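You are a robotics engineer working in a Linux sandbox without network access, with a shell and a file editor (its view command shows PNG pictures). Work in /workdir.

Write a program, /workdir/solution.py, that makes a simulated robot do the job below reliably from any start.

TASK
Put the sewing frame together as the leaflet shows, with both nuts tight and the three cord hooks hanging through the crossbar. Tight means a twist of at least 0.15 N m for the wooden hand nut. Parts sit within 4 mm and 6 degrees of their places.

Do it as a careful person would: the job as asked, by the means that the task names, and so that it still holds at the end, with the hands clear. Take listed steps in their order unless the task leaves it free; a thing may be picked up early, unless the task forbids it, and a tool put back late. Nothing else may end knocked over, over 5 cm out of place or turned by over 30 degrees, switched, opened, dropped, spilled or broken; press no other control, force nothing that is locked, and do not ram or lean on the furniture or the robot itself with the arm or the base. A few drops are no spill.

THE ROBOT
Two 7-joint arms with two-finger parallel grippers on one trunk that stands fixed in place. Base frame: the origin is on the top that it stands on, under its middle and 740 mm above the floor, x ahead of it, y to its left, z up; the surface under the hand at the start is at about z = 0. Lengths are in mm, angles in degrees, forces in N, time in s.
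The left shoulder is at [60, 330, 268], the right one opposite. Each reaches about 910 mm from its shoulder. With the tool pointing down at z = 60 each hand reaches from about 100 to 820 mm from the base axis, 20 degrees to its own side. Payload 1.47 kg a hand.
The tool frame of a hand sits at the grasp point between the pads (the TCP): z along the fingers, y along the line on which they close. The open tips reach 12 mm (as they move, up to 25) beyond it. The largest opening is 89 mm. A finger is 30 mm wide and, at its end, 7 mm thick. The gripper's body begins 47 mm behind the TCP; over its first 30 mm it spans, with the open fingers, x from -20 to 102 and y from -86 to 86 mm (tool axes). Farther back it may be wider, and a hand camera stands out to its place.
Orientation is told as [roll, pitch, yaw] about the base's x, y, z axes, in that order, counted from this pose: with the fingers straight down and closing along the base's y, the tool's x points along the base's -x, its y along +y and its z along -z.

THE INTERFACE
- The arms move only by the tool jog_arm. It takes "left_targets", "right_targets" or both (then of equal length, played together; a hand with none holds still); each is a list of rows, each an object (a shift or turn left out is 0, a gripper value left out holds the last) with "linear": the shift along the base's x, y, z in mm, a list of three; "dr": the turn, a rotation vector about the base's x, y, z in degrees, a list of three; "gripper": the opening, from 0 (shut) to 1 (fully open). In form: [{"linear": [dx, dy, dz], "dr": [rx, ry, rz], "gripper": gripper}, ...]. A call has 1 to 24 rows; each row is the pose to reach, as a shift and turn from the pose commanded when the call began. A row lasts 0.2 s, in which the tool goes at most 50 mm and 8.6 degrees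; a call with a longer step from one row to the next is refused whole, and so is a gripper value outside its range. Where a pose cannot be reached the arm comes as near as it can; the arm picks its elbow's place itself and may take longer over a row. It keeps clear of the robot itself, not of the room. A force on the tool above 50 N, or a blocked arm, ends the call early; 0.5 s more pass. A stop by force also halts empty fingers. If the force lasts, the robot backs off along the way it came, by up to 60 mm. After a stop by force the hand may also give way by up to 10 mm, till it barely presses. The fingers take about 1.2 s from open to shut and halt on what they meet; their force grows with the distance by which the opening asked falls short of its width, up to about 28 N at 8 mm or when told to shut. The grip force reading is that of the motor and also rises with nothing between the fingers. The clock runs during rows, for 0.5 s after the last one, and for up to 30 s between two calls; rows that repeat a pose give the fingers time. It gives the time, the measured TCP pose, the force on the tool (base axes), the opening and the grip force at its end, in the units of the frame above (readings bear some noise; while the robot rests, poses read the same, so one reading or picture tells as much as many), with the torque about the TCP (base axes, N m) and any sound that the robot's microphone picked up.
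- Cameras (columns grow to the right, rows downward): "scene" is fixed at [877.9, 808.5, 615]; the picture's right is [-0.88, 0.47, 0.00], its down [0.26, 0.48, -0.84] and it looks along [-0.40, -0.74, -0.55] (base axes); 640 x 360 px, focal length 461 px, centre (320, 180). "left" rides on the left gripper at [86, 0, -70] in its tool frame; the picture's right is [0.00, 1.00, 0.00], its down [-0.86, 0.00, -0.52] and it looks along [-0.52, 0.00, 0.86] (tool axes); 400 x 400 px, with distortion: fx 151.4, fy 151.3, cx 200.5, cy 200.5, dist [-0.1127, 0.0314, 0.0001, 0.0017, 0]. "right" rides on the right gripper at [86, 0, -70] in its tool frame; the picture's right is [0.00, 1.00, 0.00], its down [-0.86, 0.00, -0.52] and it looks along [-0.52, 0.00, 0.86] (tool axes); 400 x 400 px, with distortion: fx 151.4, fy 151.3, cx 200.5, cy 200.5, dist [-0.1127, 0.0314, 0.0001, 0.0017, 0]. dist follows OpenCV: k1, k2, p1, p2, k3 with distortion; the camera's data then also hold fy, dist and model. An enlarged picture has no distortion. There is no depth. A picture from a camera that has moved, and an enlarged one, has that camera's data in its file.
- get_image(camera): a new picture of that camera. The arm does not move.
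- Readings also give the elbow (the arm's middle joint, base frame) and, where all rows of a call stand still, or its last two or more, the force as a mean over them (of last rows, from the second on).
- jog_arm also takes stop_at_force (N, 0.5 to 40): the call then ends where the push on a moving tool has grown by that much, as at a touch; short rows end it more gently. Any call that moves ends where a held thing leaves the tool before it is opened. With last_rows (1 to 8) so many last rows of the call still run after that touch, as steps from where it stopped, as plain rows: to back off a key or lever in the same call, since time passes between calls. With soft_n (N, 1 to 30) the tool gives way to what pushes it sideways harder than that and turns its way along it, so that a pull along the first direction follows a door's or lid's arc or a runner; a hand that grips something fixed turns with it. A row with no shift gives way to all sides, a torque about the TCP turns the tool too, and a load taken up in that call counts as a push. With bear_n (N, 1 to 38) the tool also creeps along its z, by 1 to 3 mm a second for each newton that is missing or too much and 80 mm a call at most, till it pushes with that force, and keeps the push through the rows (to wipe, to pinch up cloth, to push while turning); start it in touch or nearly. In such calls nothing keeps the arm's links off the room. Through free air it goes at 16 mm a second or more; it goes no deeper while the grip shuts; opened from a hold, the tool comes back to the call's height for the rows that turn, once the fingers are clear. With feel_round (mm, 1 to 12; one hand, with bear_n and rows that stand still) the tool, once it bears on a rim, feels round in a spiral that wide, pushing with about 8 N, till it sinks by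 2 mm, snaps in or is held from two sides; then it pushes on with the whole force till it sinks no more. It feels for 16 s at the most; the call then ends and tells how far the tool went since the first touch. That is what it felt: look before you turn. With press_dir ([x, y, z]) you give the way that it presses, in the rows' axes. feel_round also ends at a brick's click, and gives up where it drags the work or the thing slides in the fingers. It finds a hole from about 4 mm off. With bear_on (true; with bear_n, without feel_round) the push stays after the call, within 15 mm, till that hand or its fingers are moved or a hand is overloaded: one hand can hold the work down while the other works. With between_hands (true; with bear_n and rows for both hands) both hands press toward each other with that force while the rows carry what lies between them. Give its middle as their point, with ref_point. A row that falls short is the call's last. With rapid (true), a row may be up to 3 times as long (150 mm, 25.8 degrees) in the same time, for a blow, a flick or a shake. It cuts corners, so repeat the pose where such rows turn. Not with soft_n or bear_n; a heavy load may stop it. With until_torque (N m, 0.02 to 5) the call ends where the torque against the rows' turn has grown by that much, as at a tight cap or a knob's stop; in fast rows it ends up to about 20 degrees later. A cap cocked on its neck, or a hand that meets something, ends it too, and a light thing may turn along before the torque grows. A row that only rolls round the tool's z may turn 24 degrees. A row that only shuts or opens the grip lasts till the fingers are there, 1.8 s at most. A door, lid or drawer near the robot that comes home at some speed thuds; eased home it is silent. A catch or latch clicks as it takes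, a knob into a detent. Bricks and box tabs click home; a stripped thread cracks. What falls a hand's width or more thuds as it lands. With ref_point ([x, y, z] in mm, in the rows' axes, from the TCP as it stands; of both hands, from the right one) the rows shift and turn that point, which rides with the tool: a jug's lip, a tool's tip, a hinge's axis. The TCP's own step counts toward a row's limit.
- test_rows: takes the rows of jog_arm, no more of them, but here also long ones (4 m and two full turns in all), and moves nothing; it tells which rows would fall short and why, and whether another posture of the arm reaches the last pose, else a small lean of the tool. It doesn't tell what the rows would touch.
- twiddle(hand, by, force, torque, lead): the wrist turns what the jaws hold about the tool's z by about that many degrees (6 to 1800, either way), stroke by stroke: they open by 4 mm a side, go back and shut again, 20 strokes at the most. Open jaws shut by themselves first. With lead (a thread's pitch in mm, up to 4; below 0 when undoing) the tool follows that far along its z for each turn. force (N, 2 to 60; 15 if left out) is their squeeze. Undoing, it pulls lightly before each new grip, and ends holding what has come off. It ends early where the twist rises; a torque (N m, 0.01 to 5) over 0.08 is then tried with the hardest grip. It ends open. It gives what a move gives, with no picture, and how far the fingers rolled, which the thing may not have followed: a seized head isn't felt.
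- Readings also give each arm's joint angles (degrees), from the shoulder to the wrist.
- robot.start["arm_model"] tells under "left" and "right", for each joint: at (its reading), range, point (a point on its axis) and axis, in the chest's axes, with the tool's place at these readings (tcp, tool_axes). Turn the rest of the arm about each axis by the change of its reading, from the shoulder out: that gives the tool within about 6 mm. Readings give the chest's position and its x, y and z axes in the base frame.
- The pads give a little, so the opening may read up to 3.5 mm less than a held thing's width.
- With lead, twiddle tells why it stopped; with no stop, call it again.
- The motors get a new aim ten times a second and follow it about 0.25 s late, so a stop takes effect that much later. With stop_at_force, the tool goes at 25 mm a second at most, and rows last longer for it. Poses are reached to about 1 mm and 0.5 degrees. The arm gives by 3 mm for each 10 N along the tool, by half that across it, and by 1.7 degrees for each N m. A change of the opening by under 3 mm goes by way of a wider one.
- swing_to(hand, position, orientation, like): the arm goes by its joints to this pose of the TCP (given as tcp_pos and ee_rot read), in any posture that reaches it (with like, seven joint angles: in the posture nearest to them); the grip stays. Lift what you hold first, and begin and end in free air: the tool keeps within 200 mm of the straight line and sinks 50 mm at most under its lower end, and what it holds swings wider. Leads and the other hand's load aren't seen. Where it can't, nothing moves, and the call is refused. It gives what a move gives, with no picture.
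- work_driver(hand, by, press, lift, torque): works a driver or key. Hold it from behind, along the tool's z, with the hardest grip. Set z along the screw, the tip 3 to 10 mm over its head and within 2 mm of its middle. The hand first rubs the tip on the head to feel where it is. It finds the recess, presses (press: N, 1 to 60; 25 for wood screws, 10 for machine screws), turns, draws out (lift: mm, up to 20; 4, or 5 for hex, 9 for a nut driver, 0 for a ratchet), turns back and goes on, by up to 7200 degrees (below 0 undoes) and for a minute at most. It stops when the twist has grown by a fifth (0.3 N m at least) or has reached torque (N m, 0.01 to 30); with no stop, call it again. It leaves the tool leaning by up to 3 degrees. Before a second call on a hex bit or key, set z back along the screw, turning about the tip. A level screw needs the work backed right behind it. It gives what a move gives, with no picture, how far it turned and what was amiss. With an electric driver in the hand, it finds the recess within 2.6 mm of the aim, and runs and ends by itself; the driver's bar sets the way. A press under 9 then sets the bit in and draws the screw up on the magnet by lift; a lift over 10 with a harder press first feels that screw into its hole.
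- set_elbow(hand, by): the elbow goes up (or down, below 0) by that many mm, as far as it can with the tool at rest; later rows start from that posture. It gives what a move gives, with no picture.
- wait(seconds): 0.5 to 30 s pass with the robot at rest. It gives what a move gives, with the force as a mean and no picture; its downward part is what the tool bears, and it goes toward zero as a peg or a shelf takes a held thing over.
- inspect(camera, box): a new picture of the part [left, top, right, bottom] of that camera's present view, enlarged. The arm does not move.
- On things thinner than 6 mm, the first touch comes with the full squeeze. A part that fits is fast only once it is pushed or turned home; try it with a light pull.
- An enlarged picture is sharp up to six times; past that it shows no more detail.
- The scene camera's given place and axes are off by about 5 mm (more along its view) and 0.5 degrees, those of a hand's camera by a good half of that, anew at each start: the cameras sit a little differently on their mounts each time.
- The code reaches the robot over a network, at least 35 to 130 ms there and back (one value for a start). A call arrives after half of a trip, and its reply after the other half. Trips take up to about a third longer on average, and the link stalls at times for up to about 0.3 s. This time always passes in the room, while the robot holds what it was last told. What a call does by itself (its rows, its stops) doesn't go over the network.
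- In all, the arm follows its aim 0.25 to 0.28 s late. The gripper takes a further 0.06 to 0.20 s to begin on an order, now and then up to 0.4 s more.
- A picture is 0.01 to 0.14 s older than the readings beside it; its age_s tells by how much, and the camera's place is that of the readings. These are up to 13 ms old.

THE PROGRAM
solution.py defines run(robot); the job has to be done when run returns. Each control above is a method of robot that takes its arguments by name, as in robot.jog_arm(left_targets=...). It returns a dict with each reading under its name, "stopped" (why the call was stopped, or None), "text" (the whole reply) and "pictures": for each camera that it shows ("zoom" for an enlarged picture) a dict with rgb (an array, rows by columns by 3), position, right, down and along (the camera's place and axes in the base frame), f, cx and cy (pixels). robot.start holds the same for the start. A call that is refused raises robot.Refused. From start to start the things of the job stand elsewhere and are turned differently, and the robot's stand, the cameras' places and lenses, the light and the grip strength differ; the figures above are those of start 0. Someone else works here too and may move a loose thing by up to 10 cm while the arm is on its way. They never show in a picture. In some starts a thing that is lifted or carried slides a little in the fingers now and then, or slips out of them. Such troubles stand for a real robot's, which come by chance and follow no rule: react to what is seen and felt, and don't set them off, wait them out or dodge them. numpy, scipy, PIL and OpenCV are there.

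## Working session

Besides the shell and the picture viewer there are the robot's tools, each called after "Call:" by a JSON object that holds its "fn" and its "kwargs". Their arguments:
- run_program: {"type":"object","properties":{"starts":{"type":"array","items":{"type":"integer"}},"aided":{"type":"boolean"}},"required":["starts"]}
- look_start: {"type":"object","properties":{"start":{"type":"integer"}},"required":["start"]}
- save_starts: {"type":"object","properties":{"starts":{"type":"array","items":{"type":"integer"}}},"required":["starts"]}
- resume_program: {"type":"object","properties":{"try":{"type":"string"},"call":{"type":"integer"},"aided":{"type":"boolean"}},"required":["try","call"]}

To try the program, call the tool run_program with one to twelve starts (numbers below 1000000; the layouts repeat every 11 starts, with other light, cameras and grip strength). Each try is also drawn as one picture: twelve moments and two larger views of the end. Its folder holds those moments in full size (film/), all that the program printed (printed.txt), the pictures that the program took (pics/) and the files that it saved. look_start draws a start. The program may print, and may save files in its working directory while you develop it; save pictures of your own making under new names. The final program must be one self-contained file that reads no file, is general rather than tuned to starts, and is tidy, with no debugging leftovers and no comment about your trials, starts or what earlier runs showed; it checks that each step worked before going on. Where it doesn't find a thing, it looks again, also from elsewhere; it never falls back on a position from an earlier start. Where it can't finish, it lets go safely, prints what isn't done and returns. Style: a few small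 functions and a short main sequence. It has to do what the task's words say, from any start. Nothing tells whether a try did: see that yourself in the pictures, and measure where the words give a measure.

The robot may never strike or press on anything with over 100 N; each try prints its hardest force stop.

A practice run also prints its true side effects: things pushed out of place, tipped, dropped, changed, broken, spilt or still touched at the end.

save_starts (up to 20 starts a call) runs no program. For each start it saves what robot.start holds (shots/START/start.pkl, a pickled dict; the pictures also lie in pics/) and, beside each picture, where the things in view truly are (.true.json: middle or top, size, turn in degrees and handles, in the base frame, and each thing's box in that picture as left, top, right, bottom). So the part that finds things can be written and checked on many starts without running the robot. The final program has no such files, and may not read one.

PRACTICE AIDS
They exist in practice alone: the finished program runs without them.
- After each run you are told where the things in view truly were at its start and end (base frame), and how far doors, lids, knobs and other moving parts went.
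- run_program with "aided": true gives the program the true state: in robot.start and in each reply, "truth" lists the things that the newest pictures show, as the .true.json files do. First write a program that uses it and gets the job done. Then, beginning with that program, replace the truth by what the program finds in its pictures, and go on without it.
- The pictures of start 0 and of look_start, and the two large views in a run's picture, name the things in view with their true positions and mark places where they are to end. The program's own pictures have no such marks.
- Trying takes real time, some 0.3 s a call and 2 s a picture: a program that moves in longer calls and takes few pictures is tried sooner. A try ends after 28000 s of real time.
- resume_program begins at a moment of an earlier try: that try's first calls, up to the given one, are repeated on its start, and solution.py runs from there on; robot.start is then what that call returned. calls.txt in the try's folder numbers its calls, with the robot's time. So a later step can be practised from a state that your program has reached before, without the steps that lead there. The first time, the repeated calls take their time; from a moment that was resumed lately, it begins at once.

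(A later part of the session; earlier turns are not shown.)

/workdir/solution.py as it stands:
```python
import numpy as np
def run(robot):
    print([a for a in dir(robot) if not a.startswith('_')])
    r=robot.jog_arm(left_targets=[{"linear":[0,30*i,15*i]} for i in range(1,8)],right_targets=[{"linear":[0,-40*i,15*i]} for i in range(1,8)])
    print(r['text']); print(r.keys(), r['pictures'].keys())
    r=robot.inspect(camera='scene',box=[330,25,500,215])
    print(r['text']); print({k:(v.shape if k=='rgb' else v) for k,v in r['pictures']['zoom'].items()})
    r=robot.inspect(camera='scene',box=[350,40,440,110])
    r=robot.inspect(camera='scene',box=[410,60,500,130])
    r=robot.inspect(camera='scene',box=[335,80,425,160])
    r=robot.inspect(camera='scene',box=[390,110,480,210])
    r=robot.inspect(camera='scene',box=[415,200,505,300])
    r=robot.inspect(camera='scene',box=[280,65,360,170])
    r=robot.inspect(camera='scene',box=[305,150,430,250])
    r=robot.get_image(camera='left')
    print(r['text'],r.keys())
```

Call:
{"fn": "run_program", "kwargs": {"starts": [0], "aided": true}}

```text
start 0: the program ran to its end; ended at 2 s after 10 calls; force stops 0; side effects: none; picture: runs/002_start0/film.png
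truly, at the start (base frame, mm): upright middle [388.0, -158.0, 121.0], turned 90.0 degrees; upright middle [388.0, -78.0, 121.0], turned 90.0 degrees; collar middle [513.0, -158.0, 18.0], turned 90.0 degrees; collar middle [513.0, -78.0, 18.0], turned 90.0 degrees; crossbar middle [538.0, 127.0, 27.0], turned 90.0 degrees; cord hook middle [353.0, 327.0, 57.0], turned 90.0 degrees; cord hook middle [353.0, 372.0, 57.0], turned 90.0 degrees; cord hook middle [353.0, 417.0, 57.0], turned 90.0 degrees; fence strip middle [538.0, 372.0, 23.0], turned 90.0 degrees; wooden hand nut middle [453.0, 332.0, 20.0], turned 90.0 degrees; wooden hand nut middle [453.0, 412.0, 20.0], turned 90.0 degrees; frame bed middle [398.0, 127.0, 30.0], turned 90.0 degrees; green work board middle [448.0, 127.0, 38.0], turned 90.0 degrees; leaflet middle [180.0, 4.0, 133.0], turned 90.0 degrees
truly, at the end (base frame, mm): upright middle [388.0, -158.0, 121.0], turned 90.0 degrees; upright middle [388.0, -78.0, 121.0], turned 90.0 degrees; collar middle [513.0, -158.0, 18.0], turned 90.0 degrees; collar middle [513.0, -78.0, 18.0], turned 90.0 degrees; crossbar middle [538.0, 127.0, 27.0], turned 90.0 degrees; cord hook middle [353.0, 327.0, 57.0], turned 90.0 degrees; cord hook middle [353.0, 372.0, 57.0], turned 90.0 degrees; cord hook middle [353.0, 417.0, 57.0], turned 90.0 degrees; fence strip middle [538.0, 372.0, 23.0], turned 90.0 degrees; wooden hand nut middle [453.0, 332.0, 20.0], turned 90.0 degrees; wooden hand nut middle [453.0, 412.0, 20.0], turned 90.0 degrees; blue paste cloth middle [268.0, 770.0, 27.0]
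['Refused', 'start']
time: 2.0
left_tcp_pos: [408.9, 591.6, 391.4]
left_ee_rot: [-0.2, 0.0, -0.1]
left_contact_force: [-0.3, 0.0, -0.2]
left_torque: [0.01, 0.0, -0.01]
left_width: 88.8
left_gripper_force: 0.2
left_joint angles: [44.8, 40.6, -115.3, 94.8, 37.0, 102.5, 112.0]
left_elbow: [219.1, 238.6, 502.9]
right_tcp_pos: [465.7, -267.7, 380.9]
right_ee_rot: [0.2, 0.0, 0.1]
right_contact_force: [0.6, -0.8, -0.1]
right_torque: [-0.01, -0.04, -0.05]
right_width: 88.7
right_gripper_force: 0.0
right_joint angles: [15.1, -12.4, -5.6, 104.9, -1.0, 87.4, -170.3]
right_elbow: [48.7, -338.3, 565.3]
left joints allow a turn about the tool's z of: [310.0, -80.0]
right joints allow a turn about the tool's z of: [350.0, 0.0]
chest position: [0.2, 0.1, 267.9]
chest axes: [[1.0, 0.0, 0.0], [0.0, 1.0, 0.0], [0.0, 0.0, 1.0]]
dict_keys(['stopped', 'text', 'time', 'left_tcp_pos', 'left_ee_rot', 'left_contact_force', 'left_torque', 'left_width', 'left_gripper_force', 'left_joint angles', 'left_elbow', 'right_tcp_pos', 'right_ee_rot', 'right_contact_force', 'right_torque', 'right_width', 'right_gripper_force', 'right_joint angles', 'right_elbow', "left joints allow a turn about the tool's z of", "right joints allow a turn about the tool's z of", 'chest position', 'chest axes', 'truth', 'pictures']) dict_keys([])
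1.89 times; it has an f, cx and cy of its own
{'position': array([877.9, 808.5, 615. ]), 'right': array([-0.8809,  0.4733,  0.    ]), 'down': array([ 0.2587,  0.4816, -0.8373]), 'along': array([-0.3963, -0.7376, -0.5467]), 'f': 873.8, 'cx': 140.0, 'cy': 293.7, 'age_s': 0.072, 'rgb': (360, 640, 3)}
taken dict_keys(['stopped', 'text', 'taken', 'truth', 'pictures'])
```

```bash
cd /workdir; ls -R runs/002_start0; cat runs/002_start0/calls.txt; cd runs/002_start0/pics; python3 -c "
import cv2,glob,numpy as np
fs=sorted(glob.glob('*zoom*.png'));print(fs)
ims=[cv2.imread(f) for f in fs]
print([i.shape for i in ims])
cv2.imwrite('/workdir/v/a.png',np.vstack([np.hstack(ims[i:i+2]) for i in range(0,8,2)]))
"
```

```text
runs/002_start0:
calls.txt
film
film.png
pics
printed.txt
solution.py

runs/002_start0/film:
00_0s.png
01_0s.png
02_0s.png
03_0s.png
04_0s.png
05_0s.png
06_2s.png
07_2s.png
08_2s.png
09_2s.png
10_2s.png
11_2s.png

runs/002_start0/pics:
000_left.json
000_left.png
000_right.json
000_right.png
000_scene.json
000_scene.png
002_zoom.json
002_zoom.png
003_zoom.json
003_zoom.png
004_zoom.json
004_zoom.png
005_zoom.json
005_zoom.png
006_zoom.json
006_zoom.png
007_zoom.json
007_zoom.png
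008_zoom.json
008_zoom.png
009_zoom.json
009_zoom.png
010_left.json
010_left.png
1 2.0 s jog_arm
2 2.0 s inspect
3 2.1 s inspect
4 2.1 s inspect
5 2.2 s inspect
6 2.2 s inspect
7 2.3 s inspect
8 2.3 s inspect
9 2.4 s inspect
10 2.4 s get_image
['002_zoom.png', '003_zoom.png', '004_zoom.png', '005_zoom.png', '006_zoom.png', '007_zoom.png', '008_zoom.png', '009_zoom.png']
[(360, 640, 3), (360, 640, 3), (360, 640, 3), (360, 640, 3), (360, 640, 3), (360, 640, 3), (360, 640, 3), (360, 640, 3)]
```

View /workdir/v/a.png

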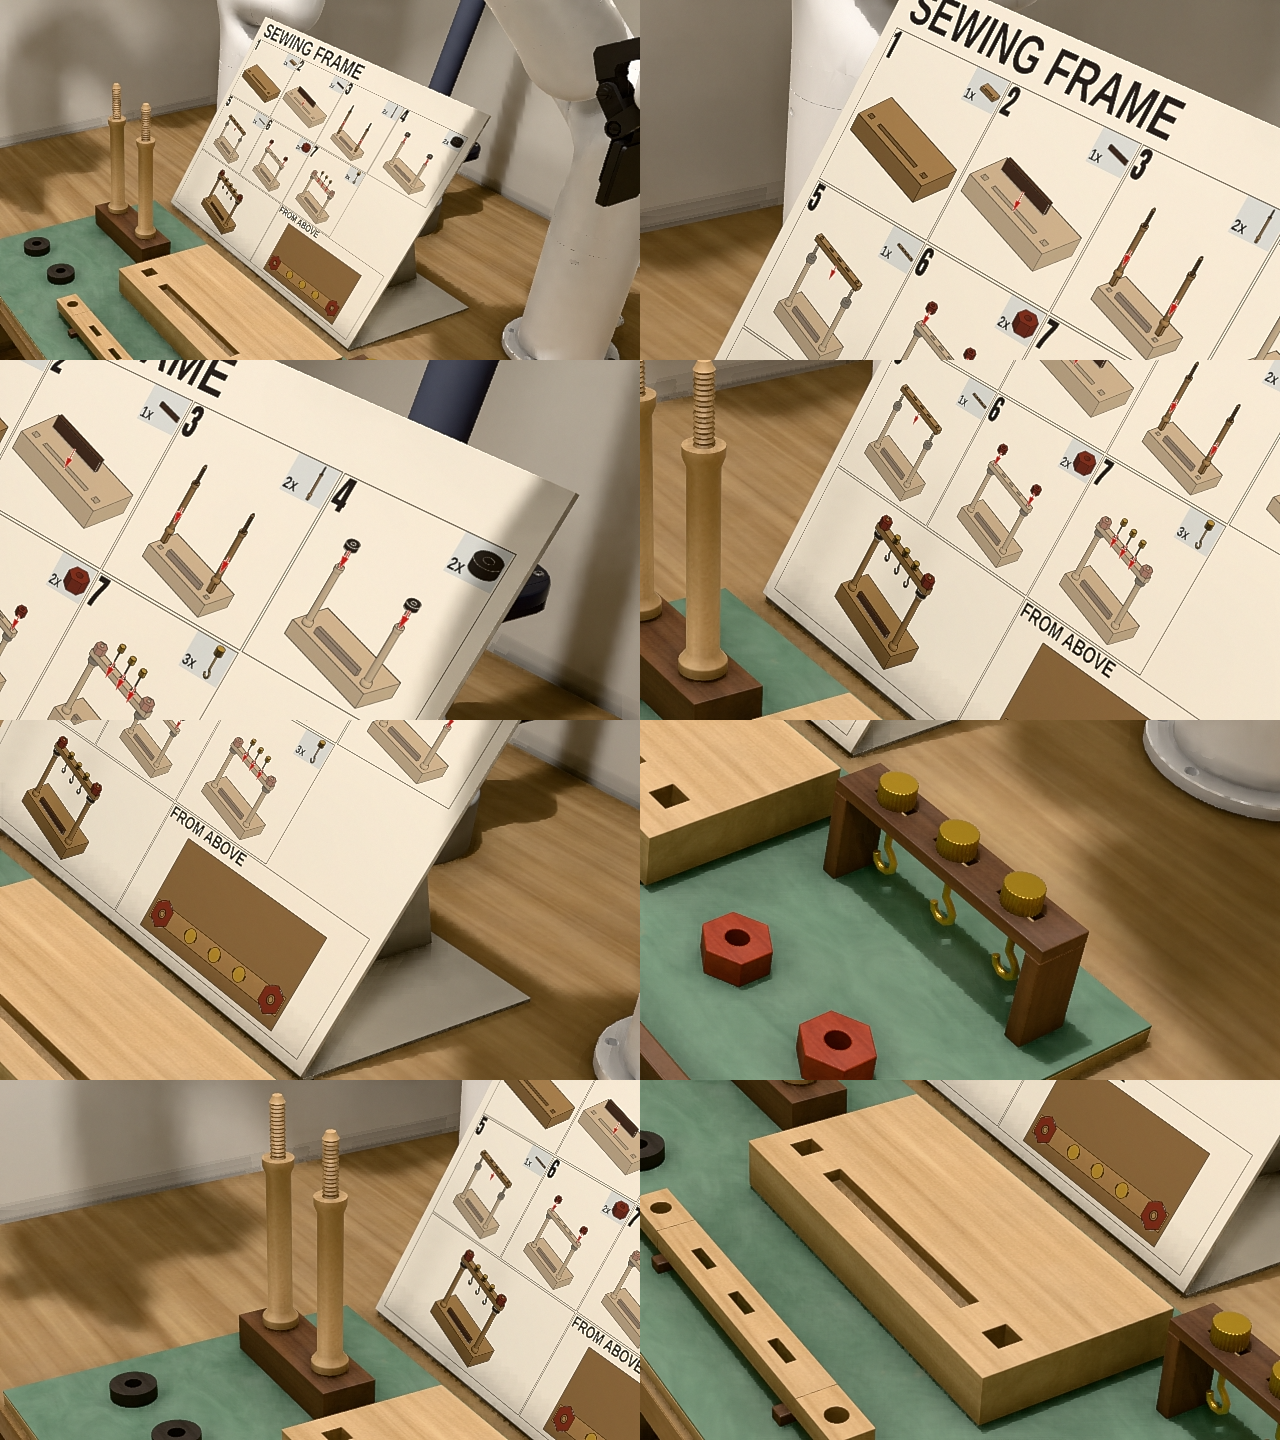

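View /workdir/runs/002_start0/film.png

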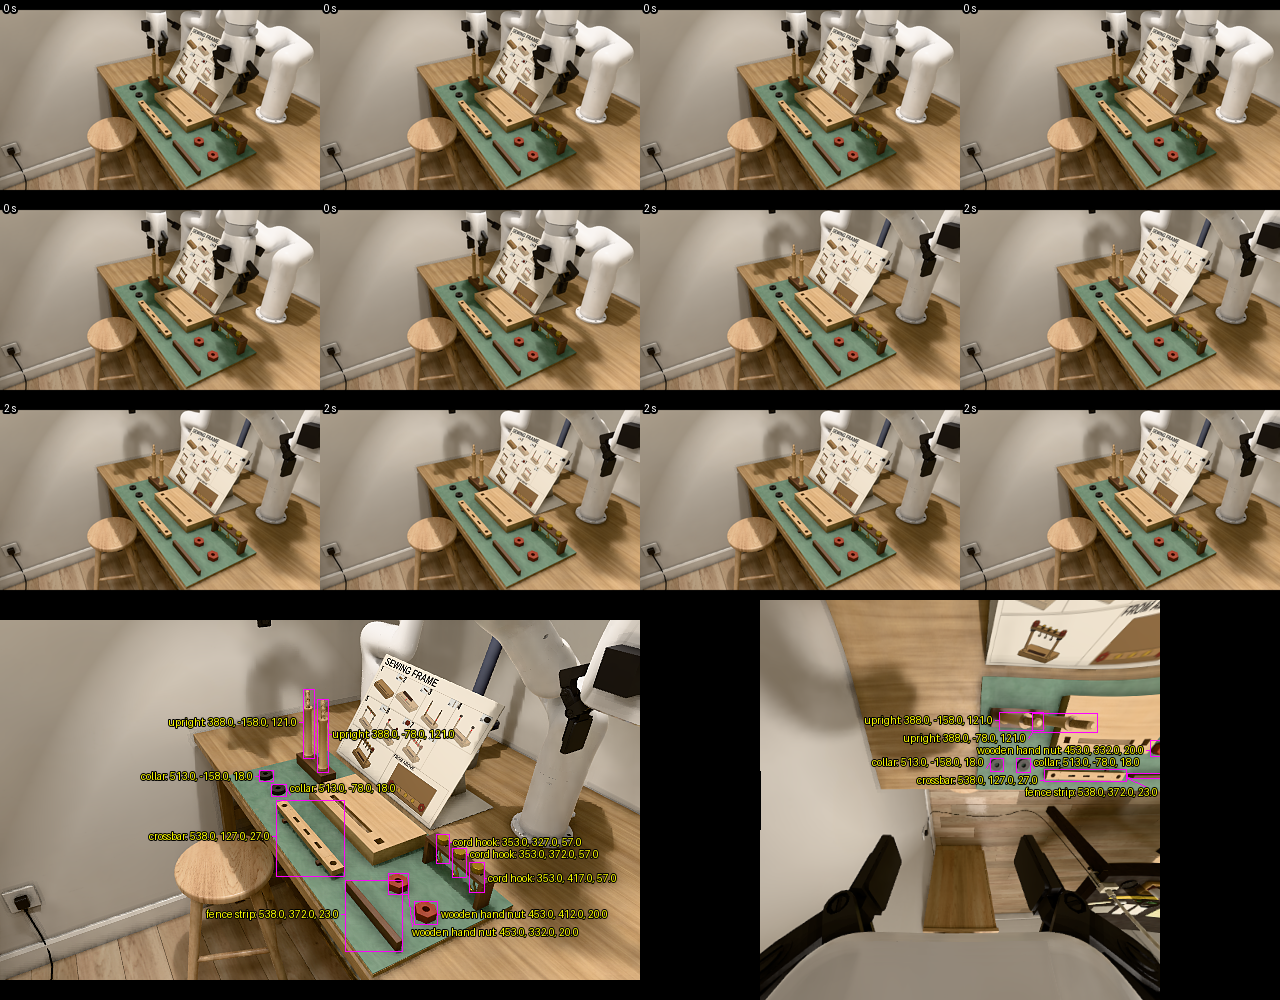

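```bash
cd /workdir; mkdir -p dev; cat > dev/base.py <<'EOF'
import numpy as np, cv2, pickle, time
from scipy.spatial.transform import Rotation as Rot
np.set_printoptions(precision=2,suppress=True,linewidth=200)
R0=np.diag([-1.,1,-1])
def ori(yaw=0,pitch=0,roll=0): return Rot.from_euler('xyz',[roll,pitch,yaw],degrees=True).as_matrix()@R0
class Bot:
    def __init__(s,robot):
        s.r=robot; s.st=dict(robot.start); s.log=[]; s.w={'left':1,'right':1}
    def call(s,name,**k):
        r=getattr(s.r,name)(**k)
        s.st.update({a:b for a,b in r.items() if a!='pictures'}); s.last=r
        return r
    def p(s,h): return np.array(s.st[h+'_tcp_pos'])
    def R(s,h):
        a=s.st[h+'_ee_rot']; return ori(a[2],a[1],a[0])
    def f(s,h): return np.array(s.st[h+'_contact_force'])
    def show(s,h,tag=''):
        t=s.st
        print(f"{tag:10s} t={t['time']} {h} p={t[h+'_tcp_pos']} r={t[h+'_ee_rot']} F={t[h+'_contact_force']} T={t[h+'_torque']} w={t[h+'_width']} g={t[h+'_gripper_force']} stop={t['stopped']}", {k:v for k,v in s.last.items() if 'sound' in k})
    def rel(s,h,d,dr=(0,0,0),step=30,hold=0,g=None,**k):
        d=np.array(d,float); dr=np.array(dr,float)
        n=max(1,int(np.ceil(np.linalg.norm(d)/step)),int(np.ceil(np.linalg.norm(dr)/8)))
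        m=int(np.ceil(n/(24-hold))); n=int(np.ceil(n/m))
        for j in range(m):
            rows=[{'linear':(d/m*i/n).tolist(),'dr':(dr/m*i/n).tolist()} for i in range(1,n+1)]
            if j==m-1: rows+=[dict(rows[-1]) for _ in range(hold)]
            if g is not None:
                for r in rows: r['gripper']=g
            r=s.call('jog_arm',**{h+'_targets':rows},**k)
            if r['stopped']: break
        return r
    def go(s,h,p,R=None,fix=0,**k):
        R=s.R(h) if R is None else R
        for i in range(1+fix):
            dr=Rot.from_matrix(R@s.R(h).T).as_rotvec(degrees=True)
            r=s.rel(h,np.array(p)-s.p(h),dr,**k)
        return r
    def grip(s,h,g): return s.call('jog_arm',**{h+'_targets':[{'gripper':g}]})
    def keep(s,tag,h,pic):
        s.log.append(dict(tag=tag,hand=h,pic=pic,st=dict(s.st)))
        return pic
    def img(s,c,tag=''):
        return s.keep(tag,c,s.call('get_image',camera=c)['pictures'][c])
    def zoom(s,c,P,half,tag=''):
        if c=='scene':
            q=s.r.start['pictures']['scene']; C=q['position']; M=np.array([q['right'],q['down'],q['along']])
            v=M@(np.array(P)-C); u=v[:2]/v[2]*q['f']+[q['cx'],q['cy']]; hh=half/v[2]*q['f']; W,H=640,360; hx=hh*16/9
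        else:
            q=s.r.start['pictures'][c]
            R=s.R(c); C=s.p(c)+R@[86,0,-70]; M=np.array([[0,1,0],[-.8555,0,-.5178],[-.5178,0,.8555]])@R.T
            v=M@(np.array(P)-C); x=v[:2]/v[2]; r2=x@x; x=x*(1+q['dist'][0]*r2+q['dist'][1]*r2*r2)
            u=x*q['f']+[q['cx'],q['cy']]; hh=hx=half/v[2]*q['f']; W=H=400
        box=[int(max(0,u[0]-hx)),int(max(0,u[1]-hh)),int(min(W,u[0]+hx)),int(min(H,u[1]+hh))]
        r=s.call('inspect',camera=c,box=box); pic=r['pictures']['zoom']; pic['box']=box
        return s.keep(tag,c,pic)
    def save(s): pickle.dump(s.log,open('log.pkl','wb'))
    def truth(s,name): return [t for t in s.st['truth'] if t['name']==name] if isinstance(s.st['truth'],list) else s.st['truth']
EOF
cat > dev/e1.py <<'EOF'
def run(robot):
    b=Bot(robot); print(robot.start['truth'])
    L,Rr='left','right'
    b.go(Rr,[462,-250,380]); b.show(Rr)
    for i in range(3): b.call('wait',seconds=0.5); b.show(Rr,'wait')
    b.go(L,[440,372,170],ori()); b.show(L)
    for i in range(2): b.call('wait',seconds=0.5); b.show(L,'wait')
    for i in range(3): b.go(L,[440,372,170],ori()); b.show(L,'fix')
    for i in range(5): b.rel(L,[0.3,0,0]); b.show(L,'+.3x')
    for i in range(5): b.rel(L,[-0.3,0,0]); b.show(L,'-.3x')
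    for i in range(5): b.rel(L,[0,0.3,0]); b.show(L,'+.3y')
    for i in range(5): b.rel(L,[0,-0.3,0]); b.show(L,'-.3y')
    b.img(L,'a')
    b.zoom(L,[353,372,80],60,'hooks')
    b.zoom(L,[453,372,28],65,'nuts')
    b.zoom(L,[538,372,28],90,'strip')
    b.go(L,[420,372,60],ori(180-1,0),step=30) if 0 else None
    b.go(L,[450,239,110],ori()); b.go(L,[450,239,110],ori()); b.show(L)
    b.img(L,'b')
    b.zoom(L,[438,239,48],30,'mortise')
    b.zoom(L,[438,190,48],40,'groove')
    b.go(L,[450,127,200],ori()); b.show(L)
    b.zoom(L,[420,127,48],150,'bed')
    b.go(L,[560,127,150],ori()); b.show(L)
    b.zoom(L,[538,127,34],140,'bar')
    b.zoom(L,[538,127,34],60,'bar')
    b.go(L,[560,239,100],ori()); b.show(L)
    b.zoom(L,[538,239,34],30,'barhole')
    b.go(L,[560,350,300],ori()); b.show(L)
    b.go(Rr,[540,-118,300],ori()); b.go(Rr,[540,-118,120],ori()); b.show(Rr)
    b.img(Rr,'c')
    b.zoom(Rr,[513,-118,23],65,'collars')
    b.go(Rr,[540,-118,320],ori());b.go(Rr,[400,-118,300],ori()); b.show(Rr)
    b.img(Rr,'d')
    b.zoom(Rr,[388,-118,200],65,'tops')
    b.zoom(Rr,[388,-118,40],65,'feet')
    b.zoom('scene',[388,-118,200],35,'tops')
    b.zoom('scene',[388,-118,50],35,'feet')
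    b.zoom('scene',[353,372,55],35,'hooks')
    b.save()
EOF
cat dev/base.py dev/e1.py > solution.py
```

```text
(no output)
```

Call:
{"fn": "run_program", "kwargs": {"starts": [0], "aided": true}}

```text
start 0: the program ran to its end; ended at 46 s after 59 calls; force stops 0; side effects: none; picture: runs/003_start0/film.png
truly, at the start (base frame, mm): upright middle [388.0, -158.0, 121.0], turned 90.0 degrees; upright middle [388.0, -78.0, 121.0], turned 90.0 degrees; collar middle [513.0, -158.0, 18.0], turned 90.0 degrees; collar middle [513.0, -78.0, 18.0], turned 90.0 degrees; crossbar middle [538.0, 127.0, 27.0], turned 90.0 degrees; cord hook middle [353.0, 327.0, 57.0], turned 90.0 degrees; cord hook middle [353.0, 372.0, 57.0], turned 90.0 degrees; cord hook middle [353.0, 417.0, 57.0], turned 90.0 degrees; fence strip middle [538.0, 372.0, 23.0], turned 90.0 degrees; wooden hand nut middle [453.0, 332.0, 20.0], turned 90.0 degrees; wooden hand nut middle [453.0, 412.0, 20.0], turned 90.0 degrees; frame bed middle [398.0, 127.0, 30.0], turned 90.0 degrees; green work board middle [448.0, 127.0, 38.0], turned 90.0 degrees; leaflet middle [180.0, 4.0, 133.0], turned 90.0 degrees
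truly, at the end (base frame, mm): upright middle [389.0, -157.0, 121.0], turned 90.0 degrees; upright middle [390.0, -77.0, 121.0], turned 90.0 degrees; collar middle [514.0, -158.0, 18.0], turned 90.0 degrees; collar middle [515.0, -78.0, 18.0], turned 90.0 degrees; crossbar middle [541.0, 127.0, 27.0], turned 90.0 degrees; cord hook middle [357.0, 328.0, 57.0], turned 90.0 degrees; cord hook middle [357.0, 373.0, 57.0], turned 90.0 degrees; cord hook middle [357.0, 418.0, 57.0], turned 90.0 degrees; fence strip middle [542.0, 372.0, 23.0], turned 90.0 degrees; wooden hand nut middle [457.0, 333.0, 20.0], turned 90.0 degrees; wooden hand nut middle [457.0, 413.0, 20.0], turned 90.0 degrees; leaflet middle [203.0, 13.0, 133.0], turned 90.0 degrees; frame bed middle [401.0, 128.0, 30.0], turned 90.0 degrees; green work board middle [451.0, 128.0, 38.0], turned 90.0 degrees
] r=[-0.2, 0.0, 0.0] F=[0.5, -0.4, -0.2] T=[0.01, -0.01, 0.0] w=88.8 g=0.1 stop=None {}
-.3x       t=19.3 left p=[438.0, 372.2, 169.2] r=[-0.2, 0.0, 0.0] F=[-0.1, 0.6, -0.6] T=[0.0, -0.02, -0.01] w=88.8 g=0.0 stop=None {}
+.3y       t=20.1 left p=[438.0, 372.2, 169.2] r=[-0.2, 0.0, 0.0] F=[-0.9, -0.2, -0.4] T=[-0.03, 0.02, -0.01] w=88.8 g=0.1 stop=None {}
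+.3y       t=20.9 left p=[438.0, 372.2, 169.2] r=[-0.2, 0.0, 0.0] F=[0.4, -0.2, 0.1] T=[-0.02, 0.04, -0.02] w=88.8 g=0.1 stop=None {}
+.3y       t=21.6 left p=[437.1, 372.3, 169.1] r=[-0.2, 0.0, 0.0] F=[-1.0, -0.1, -0.2] T=[0.01, -0.03, -0.01] w=88.8 g=0.1 stop=None {}
+.3y       t=22.4 left p=[437.0, 372.3, 169.1] r=[-0.2, 0.0, 0.0] F=[0.2, -0.1, 0.2] T=[0.0, 0.03, -0.02] w=88.8 g=0.0 stop=None {}
+.3y       t=23.2 left p=[437.8, 372.6, 168.5] r=[-0.1, 0.1, -0.1] F=[0.3, 0.5, 0.0] T=[0.02, -0.05, 0.01] w=88.8 g=0.0 stop=None {}
-.3y       t=23.9 left p=[438.0, 372.4, 168.4] r=[-0.2, 0.0, 0.0] F=[0.1, -0.4, 0.2] T=[-0.02, -0.01, 0.03] w=88.8 g=0.1 stop=None {}
-.3y       t=24.7 left p=[437.9, 372.2, 168.3] r=[-0.2, 0.0, -0.1] F=[0.6, 0.2, 0.5] T=[0.01, 0.02, 0.02] w=88.8 g=0.0 stop=None {}
-.3y       t=25.5 left p=[437.9, 372.1, 168.2] r=[-0.2, 0.1, -0.1] F=[0.4, -0.2, 0.6] T=[-0.02, 0.02, 0.01] w=88.8 g=0.0 stop=None {}
-.3y       t=26.2 left p=[438.4, 371.6, 168.6] r=[-0.1, 0.1, -0.2] F=[0.0, 0.2, 0.4] T=[0.01, 0.04, -0.04] w=88.8 g=0.0 stop=None {}
-.3y       t=27.0 left p=[438.6, 371.2, 169.5] r=[-0.1, 0.0, -0.1] F=[0.6, 0.3, 0.2] T=[-0.02, -0.01, -0.03] w=88.8 g=0.0 stop=None {}
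           t=30.5 left p=[450.2, 239.7, 110.9] r=[0.3, 0.1, -0.1] F=[0.0, 0.5, -0.2] T=[-0.02, 0.03, 0.02] w=88.8 g=0.1 stop=None {}
           t=32.4 left p=[450.7, 126.8, 201.0] r=[-0.1, -0.1, 0.1] F=[-0.4, -0.2, -0.6] T=[0.01, -0.02, 0.0] w=88.8 g=0.0 stop=None {}
           t=34.0 left p=[560.8, 126.2, 147.8] r=[-0.3, 0.0, 0.0] F=[0.5, 0.8, 0.8] T=[0.05, 0.02, 0.0] w=88.8 g=0.1 stop=None {}
           t=35.7 left p=[559.3, 236.1, 100.2] r=[-0.4, 0.0, -0.5] F=[-0.7, 0.9, -0.4] T=[-0.01, -0.01, 0.02] w=88.8 g=0.0 stop=None {}
           t=38.2 left p=[560.3, 354.1, 299.2] r=[0.6, 0.1, 0.6] F=[0.2, -0.1, -0.3] T=[-0.03, 0.05, -0.01] w=88.8 g=0.1 stop=None {}
           t=41.7 right p=[540.9, -118.7, 121.4] r=[0.0, 0.0, 0.0] F=[0.1, -0.3, -0.8] T=[-0.01, 0.01, -0.01] w=88.7 g=0.0 stop=None {}
           t=45.4 right p=[399.9, -117.7, 299.3] r=[0.0, -0.1, 0.0] F=[-1.3, 0.3, -0.5] T=[-0.01, 0.0, 0.01] w=88.7 g=0.0 stop=None {}
```

```bash
cd /workdir; cut -c1-170 runs/003_start0/printed.txt | sed -n 2,22p; python3 -c "
import pickle,cv2,numpy as np
L=pickle.load(open('runs/003_start0/log.pkl','rb'))
for e in L:
    print(e['tag'],e['hand'],e['st']['time'],e['pic']['rgb'].shape,round(e['pic']['f']),e['pic'].get('box'),e['st']['left_elbow'],[ (t['name'][:5],t['centre']) for t in e['st']['truth'] if t['name'] in('leaflet','frame bed')] if isinstance(e['st']['truth'],list) else type(e['st']['truth']))
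ims=[e['pic']['rgb'][...,::-1] for e in L if e['hand']!='scene']
while len(ims)%4: ims.append(ims[0]*0)
cv2.imwrite('v/a.png',np.vstack([np.hstack(ims[i:i+4]) for i in range(0,len(ims),4)]))
ims=[e['pic']['rgb'][...,::-1] for e in L if e['hand']=='scene']
cv2.imwrite('v/b.png',np.hstack([i[:,120:520] for i in ims]))
"
```

```text
           t=2.7 right p=[461.9, -248.8, 378.3] r=[0.1, 0.0, 0.0] F=[-0.4, -0.3, -0.8] T=[0.03, -0.04, -0.03] w=88.7 g=0.0 stop=None {}
wait       t=3.8 right p=[461.9, -248.7, 378.4] r=[0.0, 0.0, 0.0] F=[-0.1, 0.1, 0.1] T=[0.02, 0.02, -0.03] w=88.7 g=0.1 stop=None {}
wait       t=4.8 right p=[461.9, -248.7, 378.3] r=[0.0, 0.0, 0.0] F=[0.2, -0.7, -0.1] T=[-0.04, 0.02, 0.01] w=88.7 g=0.0 stop=None {}
wait       t=5.9 right p=[461.9, -248.7, 378.3] r=[0.0, 0.0, 0.0] F=[0.1, 0.8, -0.2] T=[0.04, 0.0, -0.01] w=88.7 g=0.1 stop=None {}
           t=7.2 left p=[442.3, 371.0, 171.6] r=[-0.5, 0.0, 0.1] F=[-0.3, 0.0, -0.3] T=[0.01, 0.01, 0.01] w=88.8 g=0.0 stop=None {}
wait       t=8.3 left p=[442.3, 370.6, 172.0] r=[-0.4, -0.2, 0.1] F=[0.1, -0.4, -0.1] T=[-0.02, 0.02, -0.02] w=88.8 g=0.0 stop=None {}
wait       t=9.3 left p=[442.3, 370.6, 172.0] r=[-0.4, -0.2, 0.1] F=[0.5, -0.1, 0.0] T=[0.01, 0.02, 0.01] w=88.8 g=0.1 stop=None {}
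fix        t=10.1 left p=[440.2, 373.2, 170.1] r=[-0.1, -0.2, 0.2] F=[-0.6, 0.0, -0.1] T=[-0.02, 0.01, -0.02] w=88.8 g=0.1 stop=None {}
fix        t=10.9 left p=[439.6, 372.0, 169.7] r=[0.3, 0.2, -0.1] F=[-1.1, 0.0, -0.2] T=[0.0, 0.02, 0.0] w=88.8 g=0.1 stop=None {}
fix        t=11.7 left p=[439.6, 371.1, 169.9] r=[-0.2, 0.0, 0.0] F=[0.8, -0.6, 0.2] T=[0.0, -0.02, -0.01] w=88.8 g=0.0 stop=None {}
+.3x       t=12.4 left p=[439.2, 372.1, 168.6] r=[-0.2, 0.0, -0.1] F=[-0.2, 0.3, 0.8] T=[0.02, 0.0, 0.03] w=88.8 g=0.1 stop=None {}
+.3x       t=13.2 left p=[439.2, 372.2, 168.5] r=[-0.2, 0.0, 0.0] F=[-0.2, 0.0, -0.7] T=[-0.02, 0.01, -0.02] w=88.8 g=0.1 stop=None {}
+.3x       t=14.0 left p=[439.1, 371.6, 168.7] r=[-0.2, 0.0, 0.0] F=[-1.1, 0.1, -1.4] T=[0.0, 0.02, -0.01] w=88.8 g=0.1 stop=None {}
+.3x       t=14.7 left p=[439.1, 371.4, 168.6] r=[-0.2, 0.0, 0.0] F=[-0.7, 0.4, 0.1] T=[-0.01, 0.03, 0.03] w=88.8 g=0.1 stop=None {}
+.3x       t=15.5 left p=[439.6, 371.9, 168.2] r=[-0.2, 0.1, -0.1] F=[-0.5, -0.6, -0.6] T=[0.03, -0.01, -0.01] w=88.8 g=0.2 stop=None {}
-.3x       t=16.3 left p=[439.6, 372.1, 168.3] r=[-0.2, 0.0, 0.0] F=[-0.4, -0.2, 0.5] T=[0.04, -0.03, 0.03] w=88.8 g=0.0 stop=None {}
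-.3x       t=17.0 left p=[439.6, 372.1, 168.3] r=[-0.2, 0.0, 0.0] F=[0.5, -0.8, -0.2] T=[0.01, 0.0, -0.04] w=88.8 g=0.1 stop=None {}
-.3x       t=17.8 left p=[438.3, 372.0, 168.2] r=[-0.2, 0.0, 0.0] F=[-1.1, -0.7, -0.7] T=[0.01, 0.0, -0.01] w=88.8 g=0.0 stop=None {}
-.3x       t=18.6 left p=[437.9, 372.2, 169.2] r=[-0.2, 0.0, 0.0] F=[0.5, -0.4, -0.2] T=[0.01, -0.01, 0.0] w=88.8 g=0.1 stop=None {}
-.3x       t=19.3 left p=[438.0, 372.2, 169.2] r=[-0.2, 0.0, 0.0] F=[-0.1, 0.6, -0.6] T=[0.0, -0.02, -0.01] w=88.8 g=0.0 stop=None {}
+.3y       t=20.1 left p=[438.0, 372.2, 169.2] r=[-0.2, 0.0, 0.0] F=[-0.9, -0.2, -0.4] T=[-0.03, 0.02, -0.01] w=88.8 g=0.1 stop=None {}
a left 27.0 (400, 400, 3) 151 None [150.5, 65.0, 367.3] [('frame', [398.0, 127.0, 30.0])]
hooks left 27.0 (400, 400, 3) 403 [134, 46, 267, 179] [150.5, 65.0, 367.3] [('frame', [398.0, 127.0, 30.0])]
nuts left 27.0 (400, 400, 3) 694 [158, 142, 243, 227] [150.5, 65.0, 367.3] [('frame', [398.0, 127.0, 30.0])]
strip left 27.0 (400, 400, 3) 588 [151, 178, 250, 276] [150.5, 65.0, 367.3] [('frame', [398.0, 127.0, 30.0])]
b left 30.5 (400, 400, 3) 151 None [75.1, 44.0, 340.9] [('frame', [398.0, 127.0, 30.0]), ('leafl', [177.0, 3.0, 133.0])]
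mortise left 30.5 (400, 400, 3) 998 [169, 165, 229, 224] [75.1, 44.0, 340.9] [('frame', [398.0, 127.0, 30.0]), ('leafl', [177.0, 3.0, 133.0])]
groove left 30.5 (400, 400, 3) 714 [111, 155, 191, 235] [75.1, 44.0, 340.9] [('frame', [398.0, 127.0, 30.0]), ('leafl', [177.0, 3.0, 133.0])]
bed left 32.4 (400, 400, 3) 263 [97, 50, 304, 257] [43.4, 48.6, 364.1] [('frame', [398.0, 127.0, 30.0]), ('leafl', [177.0, 3.0, 133.0])]
bar left 34.0 (400, 400, 3) 244 [90, 56, 313, 279] [143.9, 58.3, 354.7] [('frame', [398.0, 127.0, 30.0]), ('leafl', [184.0, 5.0, 133.0])]
bar left 34.0 (400, 400, 3) 604 [153, 120, 249, 215] [143.9, 58.3, 354.7] [('frame', [398.0, 127.0, 30.0]), ('leafl', [184.0, 5.0, 133.0])]
barhole left 35.7 (400, 400, 3) 980 [173, 154, 233, 215] [173.1, 64.8, 342.8] [('frame', [400.0, 128.0, 30.0]), ('leafl', [204.0, 11.0, 133.0])]
c right 41.7 (400, 400, 3) 151 None [216.6, 134.8, 427.0] [('frame', [401.0, 128.0, 30.0]), ('leafl', [203.0, 13.0, 133.0])]
collars right 41.7 (400, 400, 3) 508 [144, 111, 257, 224] [216.6, 134.8, 427.0] [('frame', [401.0, 128.0, 30.0]), ('leafl', [203.0, 13.0, 133.0])]
d right 45.4 (400, 400, 3) 151 None [216.6, 134.8, 427.0] [('leafl', [203.0, 13.0, 133.0]), ('frame', [401.0, 128.0, 30.0])]
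tops right 45.4 (400, 400, 3) 540 [146, 126, 253, 234] [216.6, 134.8, 427.0] [('leafl', [203.0, 13.0, 133.0]), ('frame', [401.0, 128.0, 30.0])]
feet right 45.4 (400, 400, 3) 929 [169, 119, 231, 181] [216.6, 134.8, 427.0] [('leafl', [203.0, 13.0, 133.0]), ('frame', [401.0, 128.0, 30.0])]
tops scene 45.4 (360, 640, 3) 5676 [291, 71, 343, 100] [216.6, 134.8, 427.0] [('leafl', [203.0, 13.0, 133.0]), ('frame', [401.0, 128.0, 30.0])]
feet scene 45.4 (360, 640, 3) 6149 [293, 127, 341, 154] [216.6, 134.8, 427.0] [('leafl', [203.0, 13.0, 133.0]), ('frame', [401.0, 128.0, 30.0])]
hooks scene 45.4 (360, 640, 3) 4257 [426, 228, 495, 267] [216.6, 134.8, 427.0] [('leafl', [203.0, 13.0, 133.0]), ('frame', [401.0, 128.0, 30.0])]
```

View /workdir/runs/003_start0/film.png

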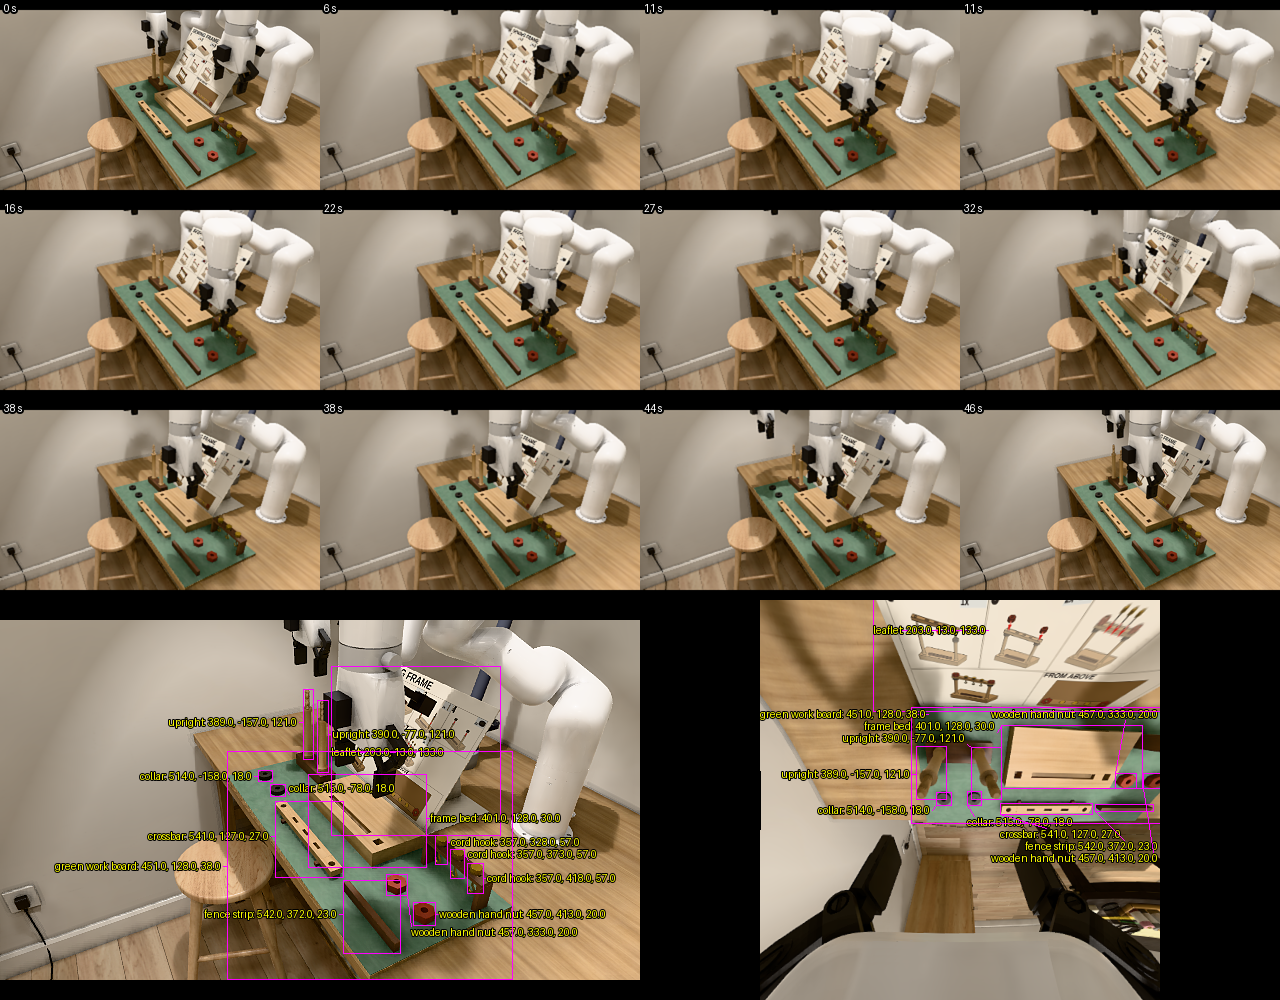

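View /workdir/v/a.png

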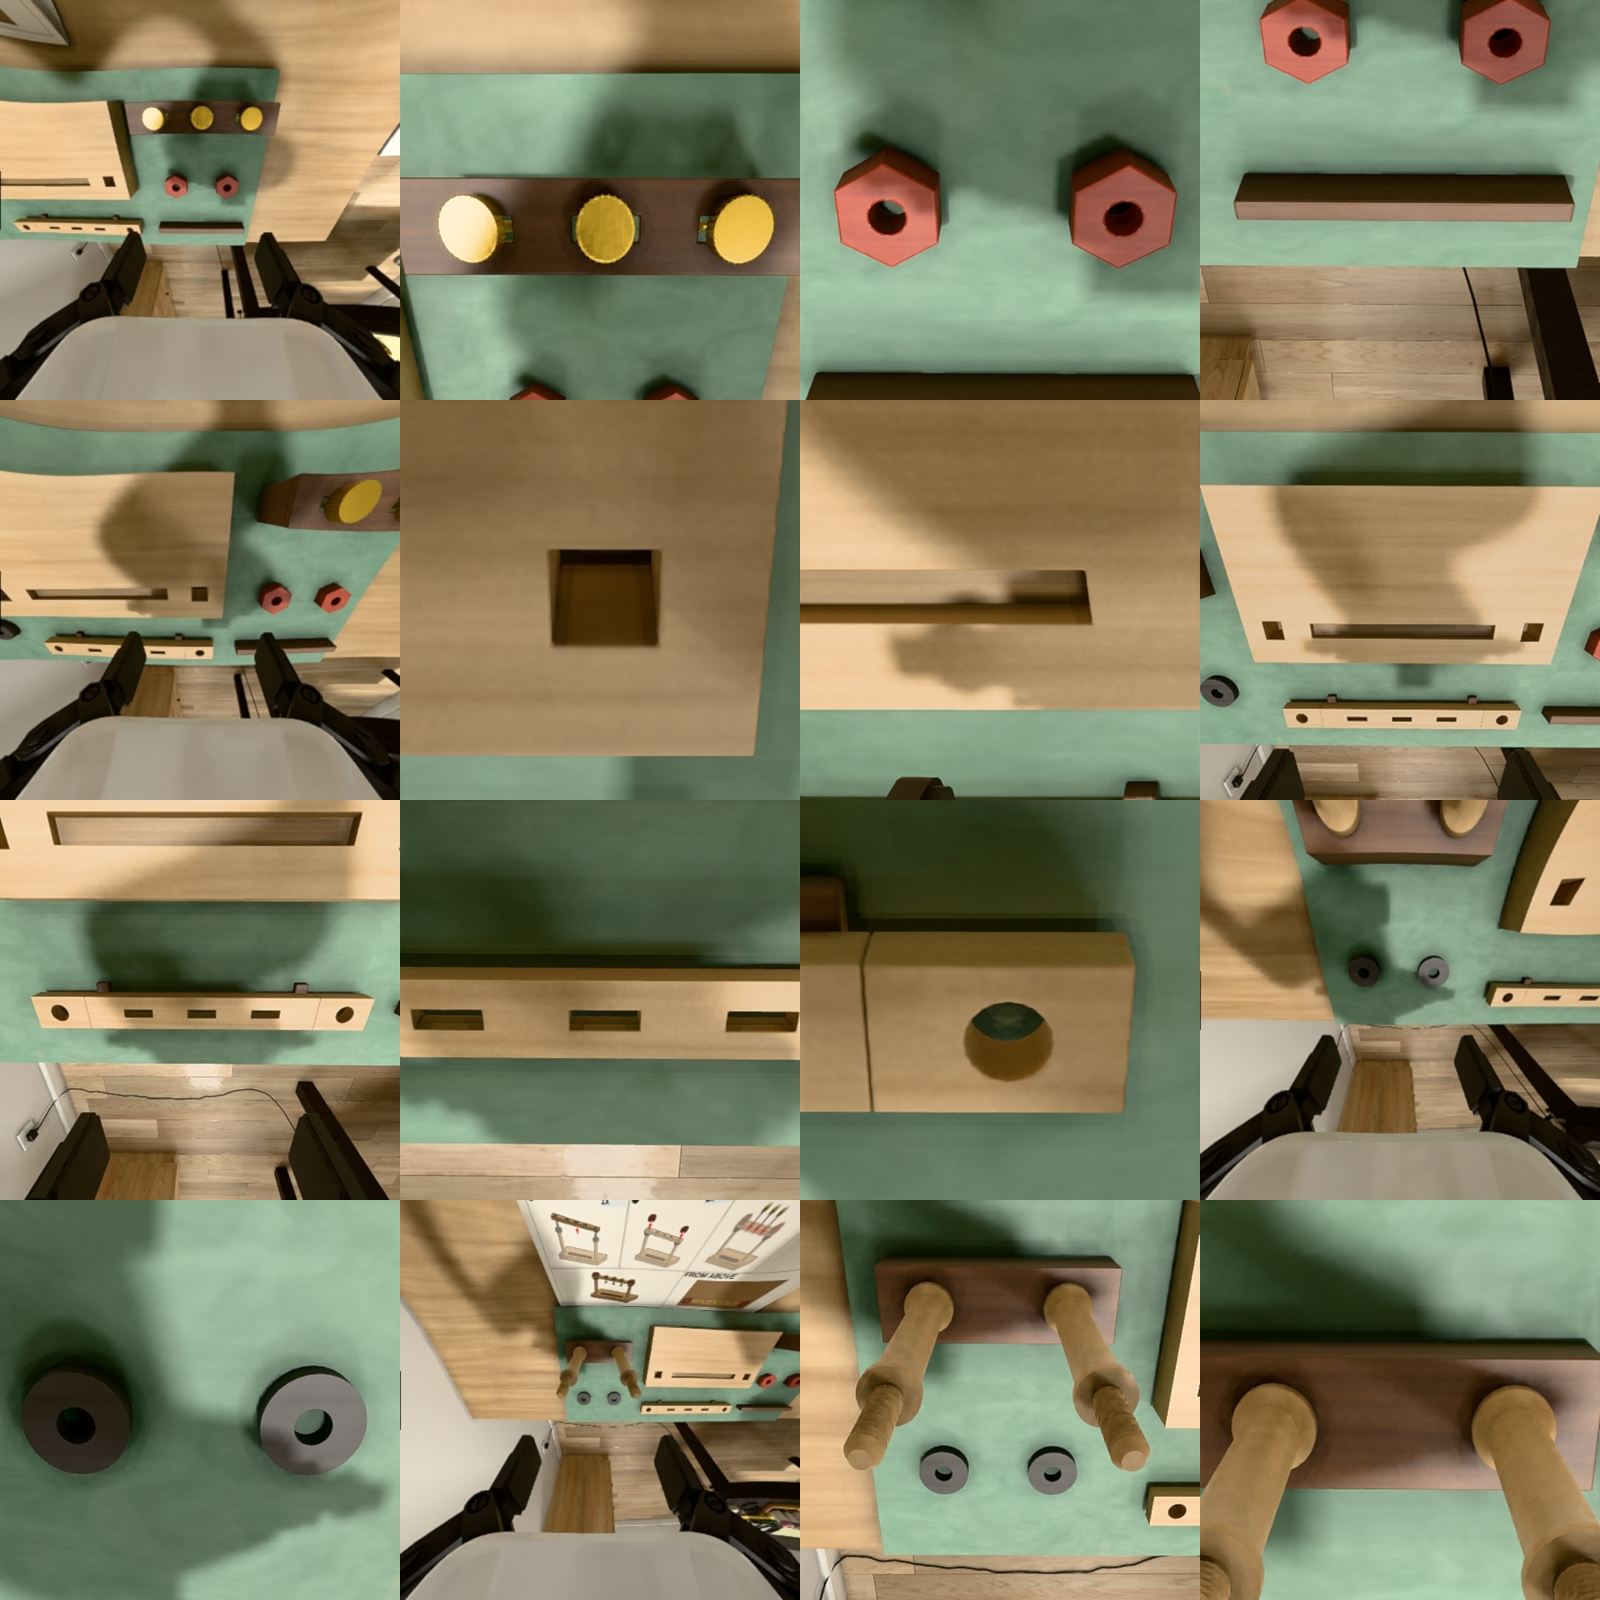

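View /workdir/v/b.png

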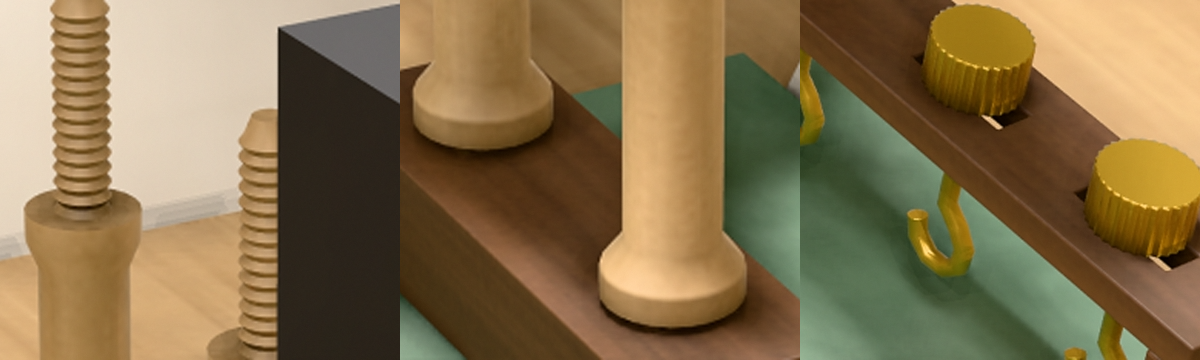

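```bash
cd /workdir; cat >> dev/base.py <<'EOF'
def like(h,p,yaw):
    sg=1 if h=='right' else -1
    az=np.degrees(np.arctan2(p[1]+330*sg,p[0]-60))*sg
    j7=(az-sg*(yaw-180)+180)%360-180
    return [az,0,0,105,0,80,j7]
def swing(b,h,p,yaw=180):
    r=b.call('swing_to',hand=h,position=[float(v) for v in p],orientation=[0,0,(yaw+180)%360-180],like=[float(v) for v in like(h,p,yaw)])
    b.show(h,'swing'); print('    ',b.st[h+'_joint angles'],b.st[h+'_elbow'])
EOF
cat > dev/e2.py <<'EOF'
def run(robot):
    b=Bot(robot); L,Rr='left','right'
    T=[time.time()]
    def tick(n):
        t=time.time(); print('   real',n,round(t-T[0],2),'sim',b.st['time']); T[0]=t
    b.go(L,b.p(L)+[0,0,80]); tick('go')
    b.go(Rr,b.p(Rr)+[0,0,80]); tick('go')
    swing(b,Rr,[400,-300,360]); tick('swing')
    swing(b,L,[400,330,360]); tick('swing')
    print(b.last['text'])
    b.img(L,'top'); tick('img')
    b.img(Rr,'top'); tick('img')
    b.img('scene','top'); tick('img')
    def view(h,p,yaw,zs):
        b.go(h,p,ori(yaw),hold=1); b.show(h); print('    ',b.st[h+'_joint angles'],b.st[h+'_elbow']); tick('go')
        for P,half,tag in zs:
            b.zoom(h,P,half,tag); tick('zoom')
    view(L,[438,239,200],180,[])
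    b.img(L,'w'); tick('img')
    view(L,[438,239,110],180,[([438,239,48],30,'m+'),([438,190,48],40,'g+'),([353,327,60],45,'hook')])
    view(L,[438,127,200],180,[([420,127,48],160,'bed')])
    view(L,[438,127,200],90,[([420,127,48],160,'bed')])
    view(L,[438,127,200],180,[])
    view(L,[438,127,200],269,[([420,127,48],160,'bed')])
    view(L,[438,127,300],180,[([420,127,48],160,'bed')])
    view(L,[538,127,180],180,[([538,127,34],150,'bar')])
    view(L,[538,372,130],180,[([538,372,34],90,'strip'),([353,372,50],70,'hooks')])
    view(L,[438,372,360],180,[])
    view(Rr,[388,-118,340],180,[([388,-118,130],100,'up')])
    view(Rr,[540,-118,300],180,[([388,-118,130],110,'up'),([388,-78,200],40,'up')])
    view(Rr,[540,-118,150],180,[([513,-118,23],65,'collars'),([388,-118,50],60,'up')])
    b.call('wait',seconds=5); tick('wait5')
    b.save()
EOF
cat dev/base.py dev/e2.py > solution.py
```

```text
(no output)
```

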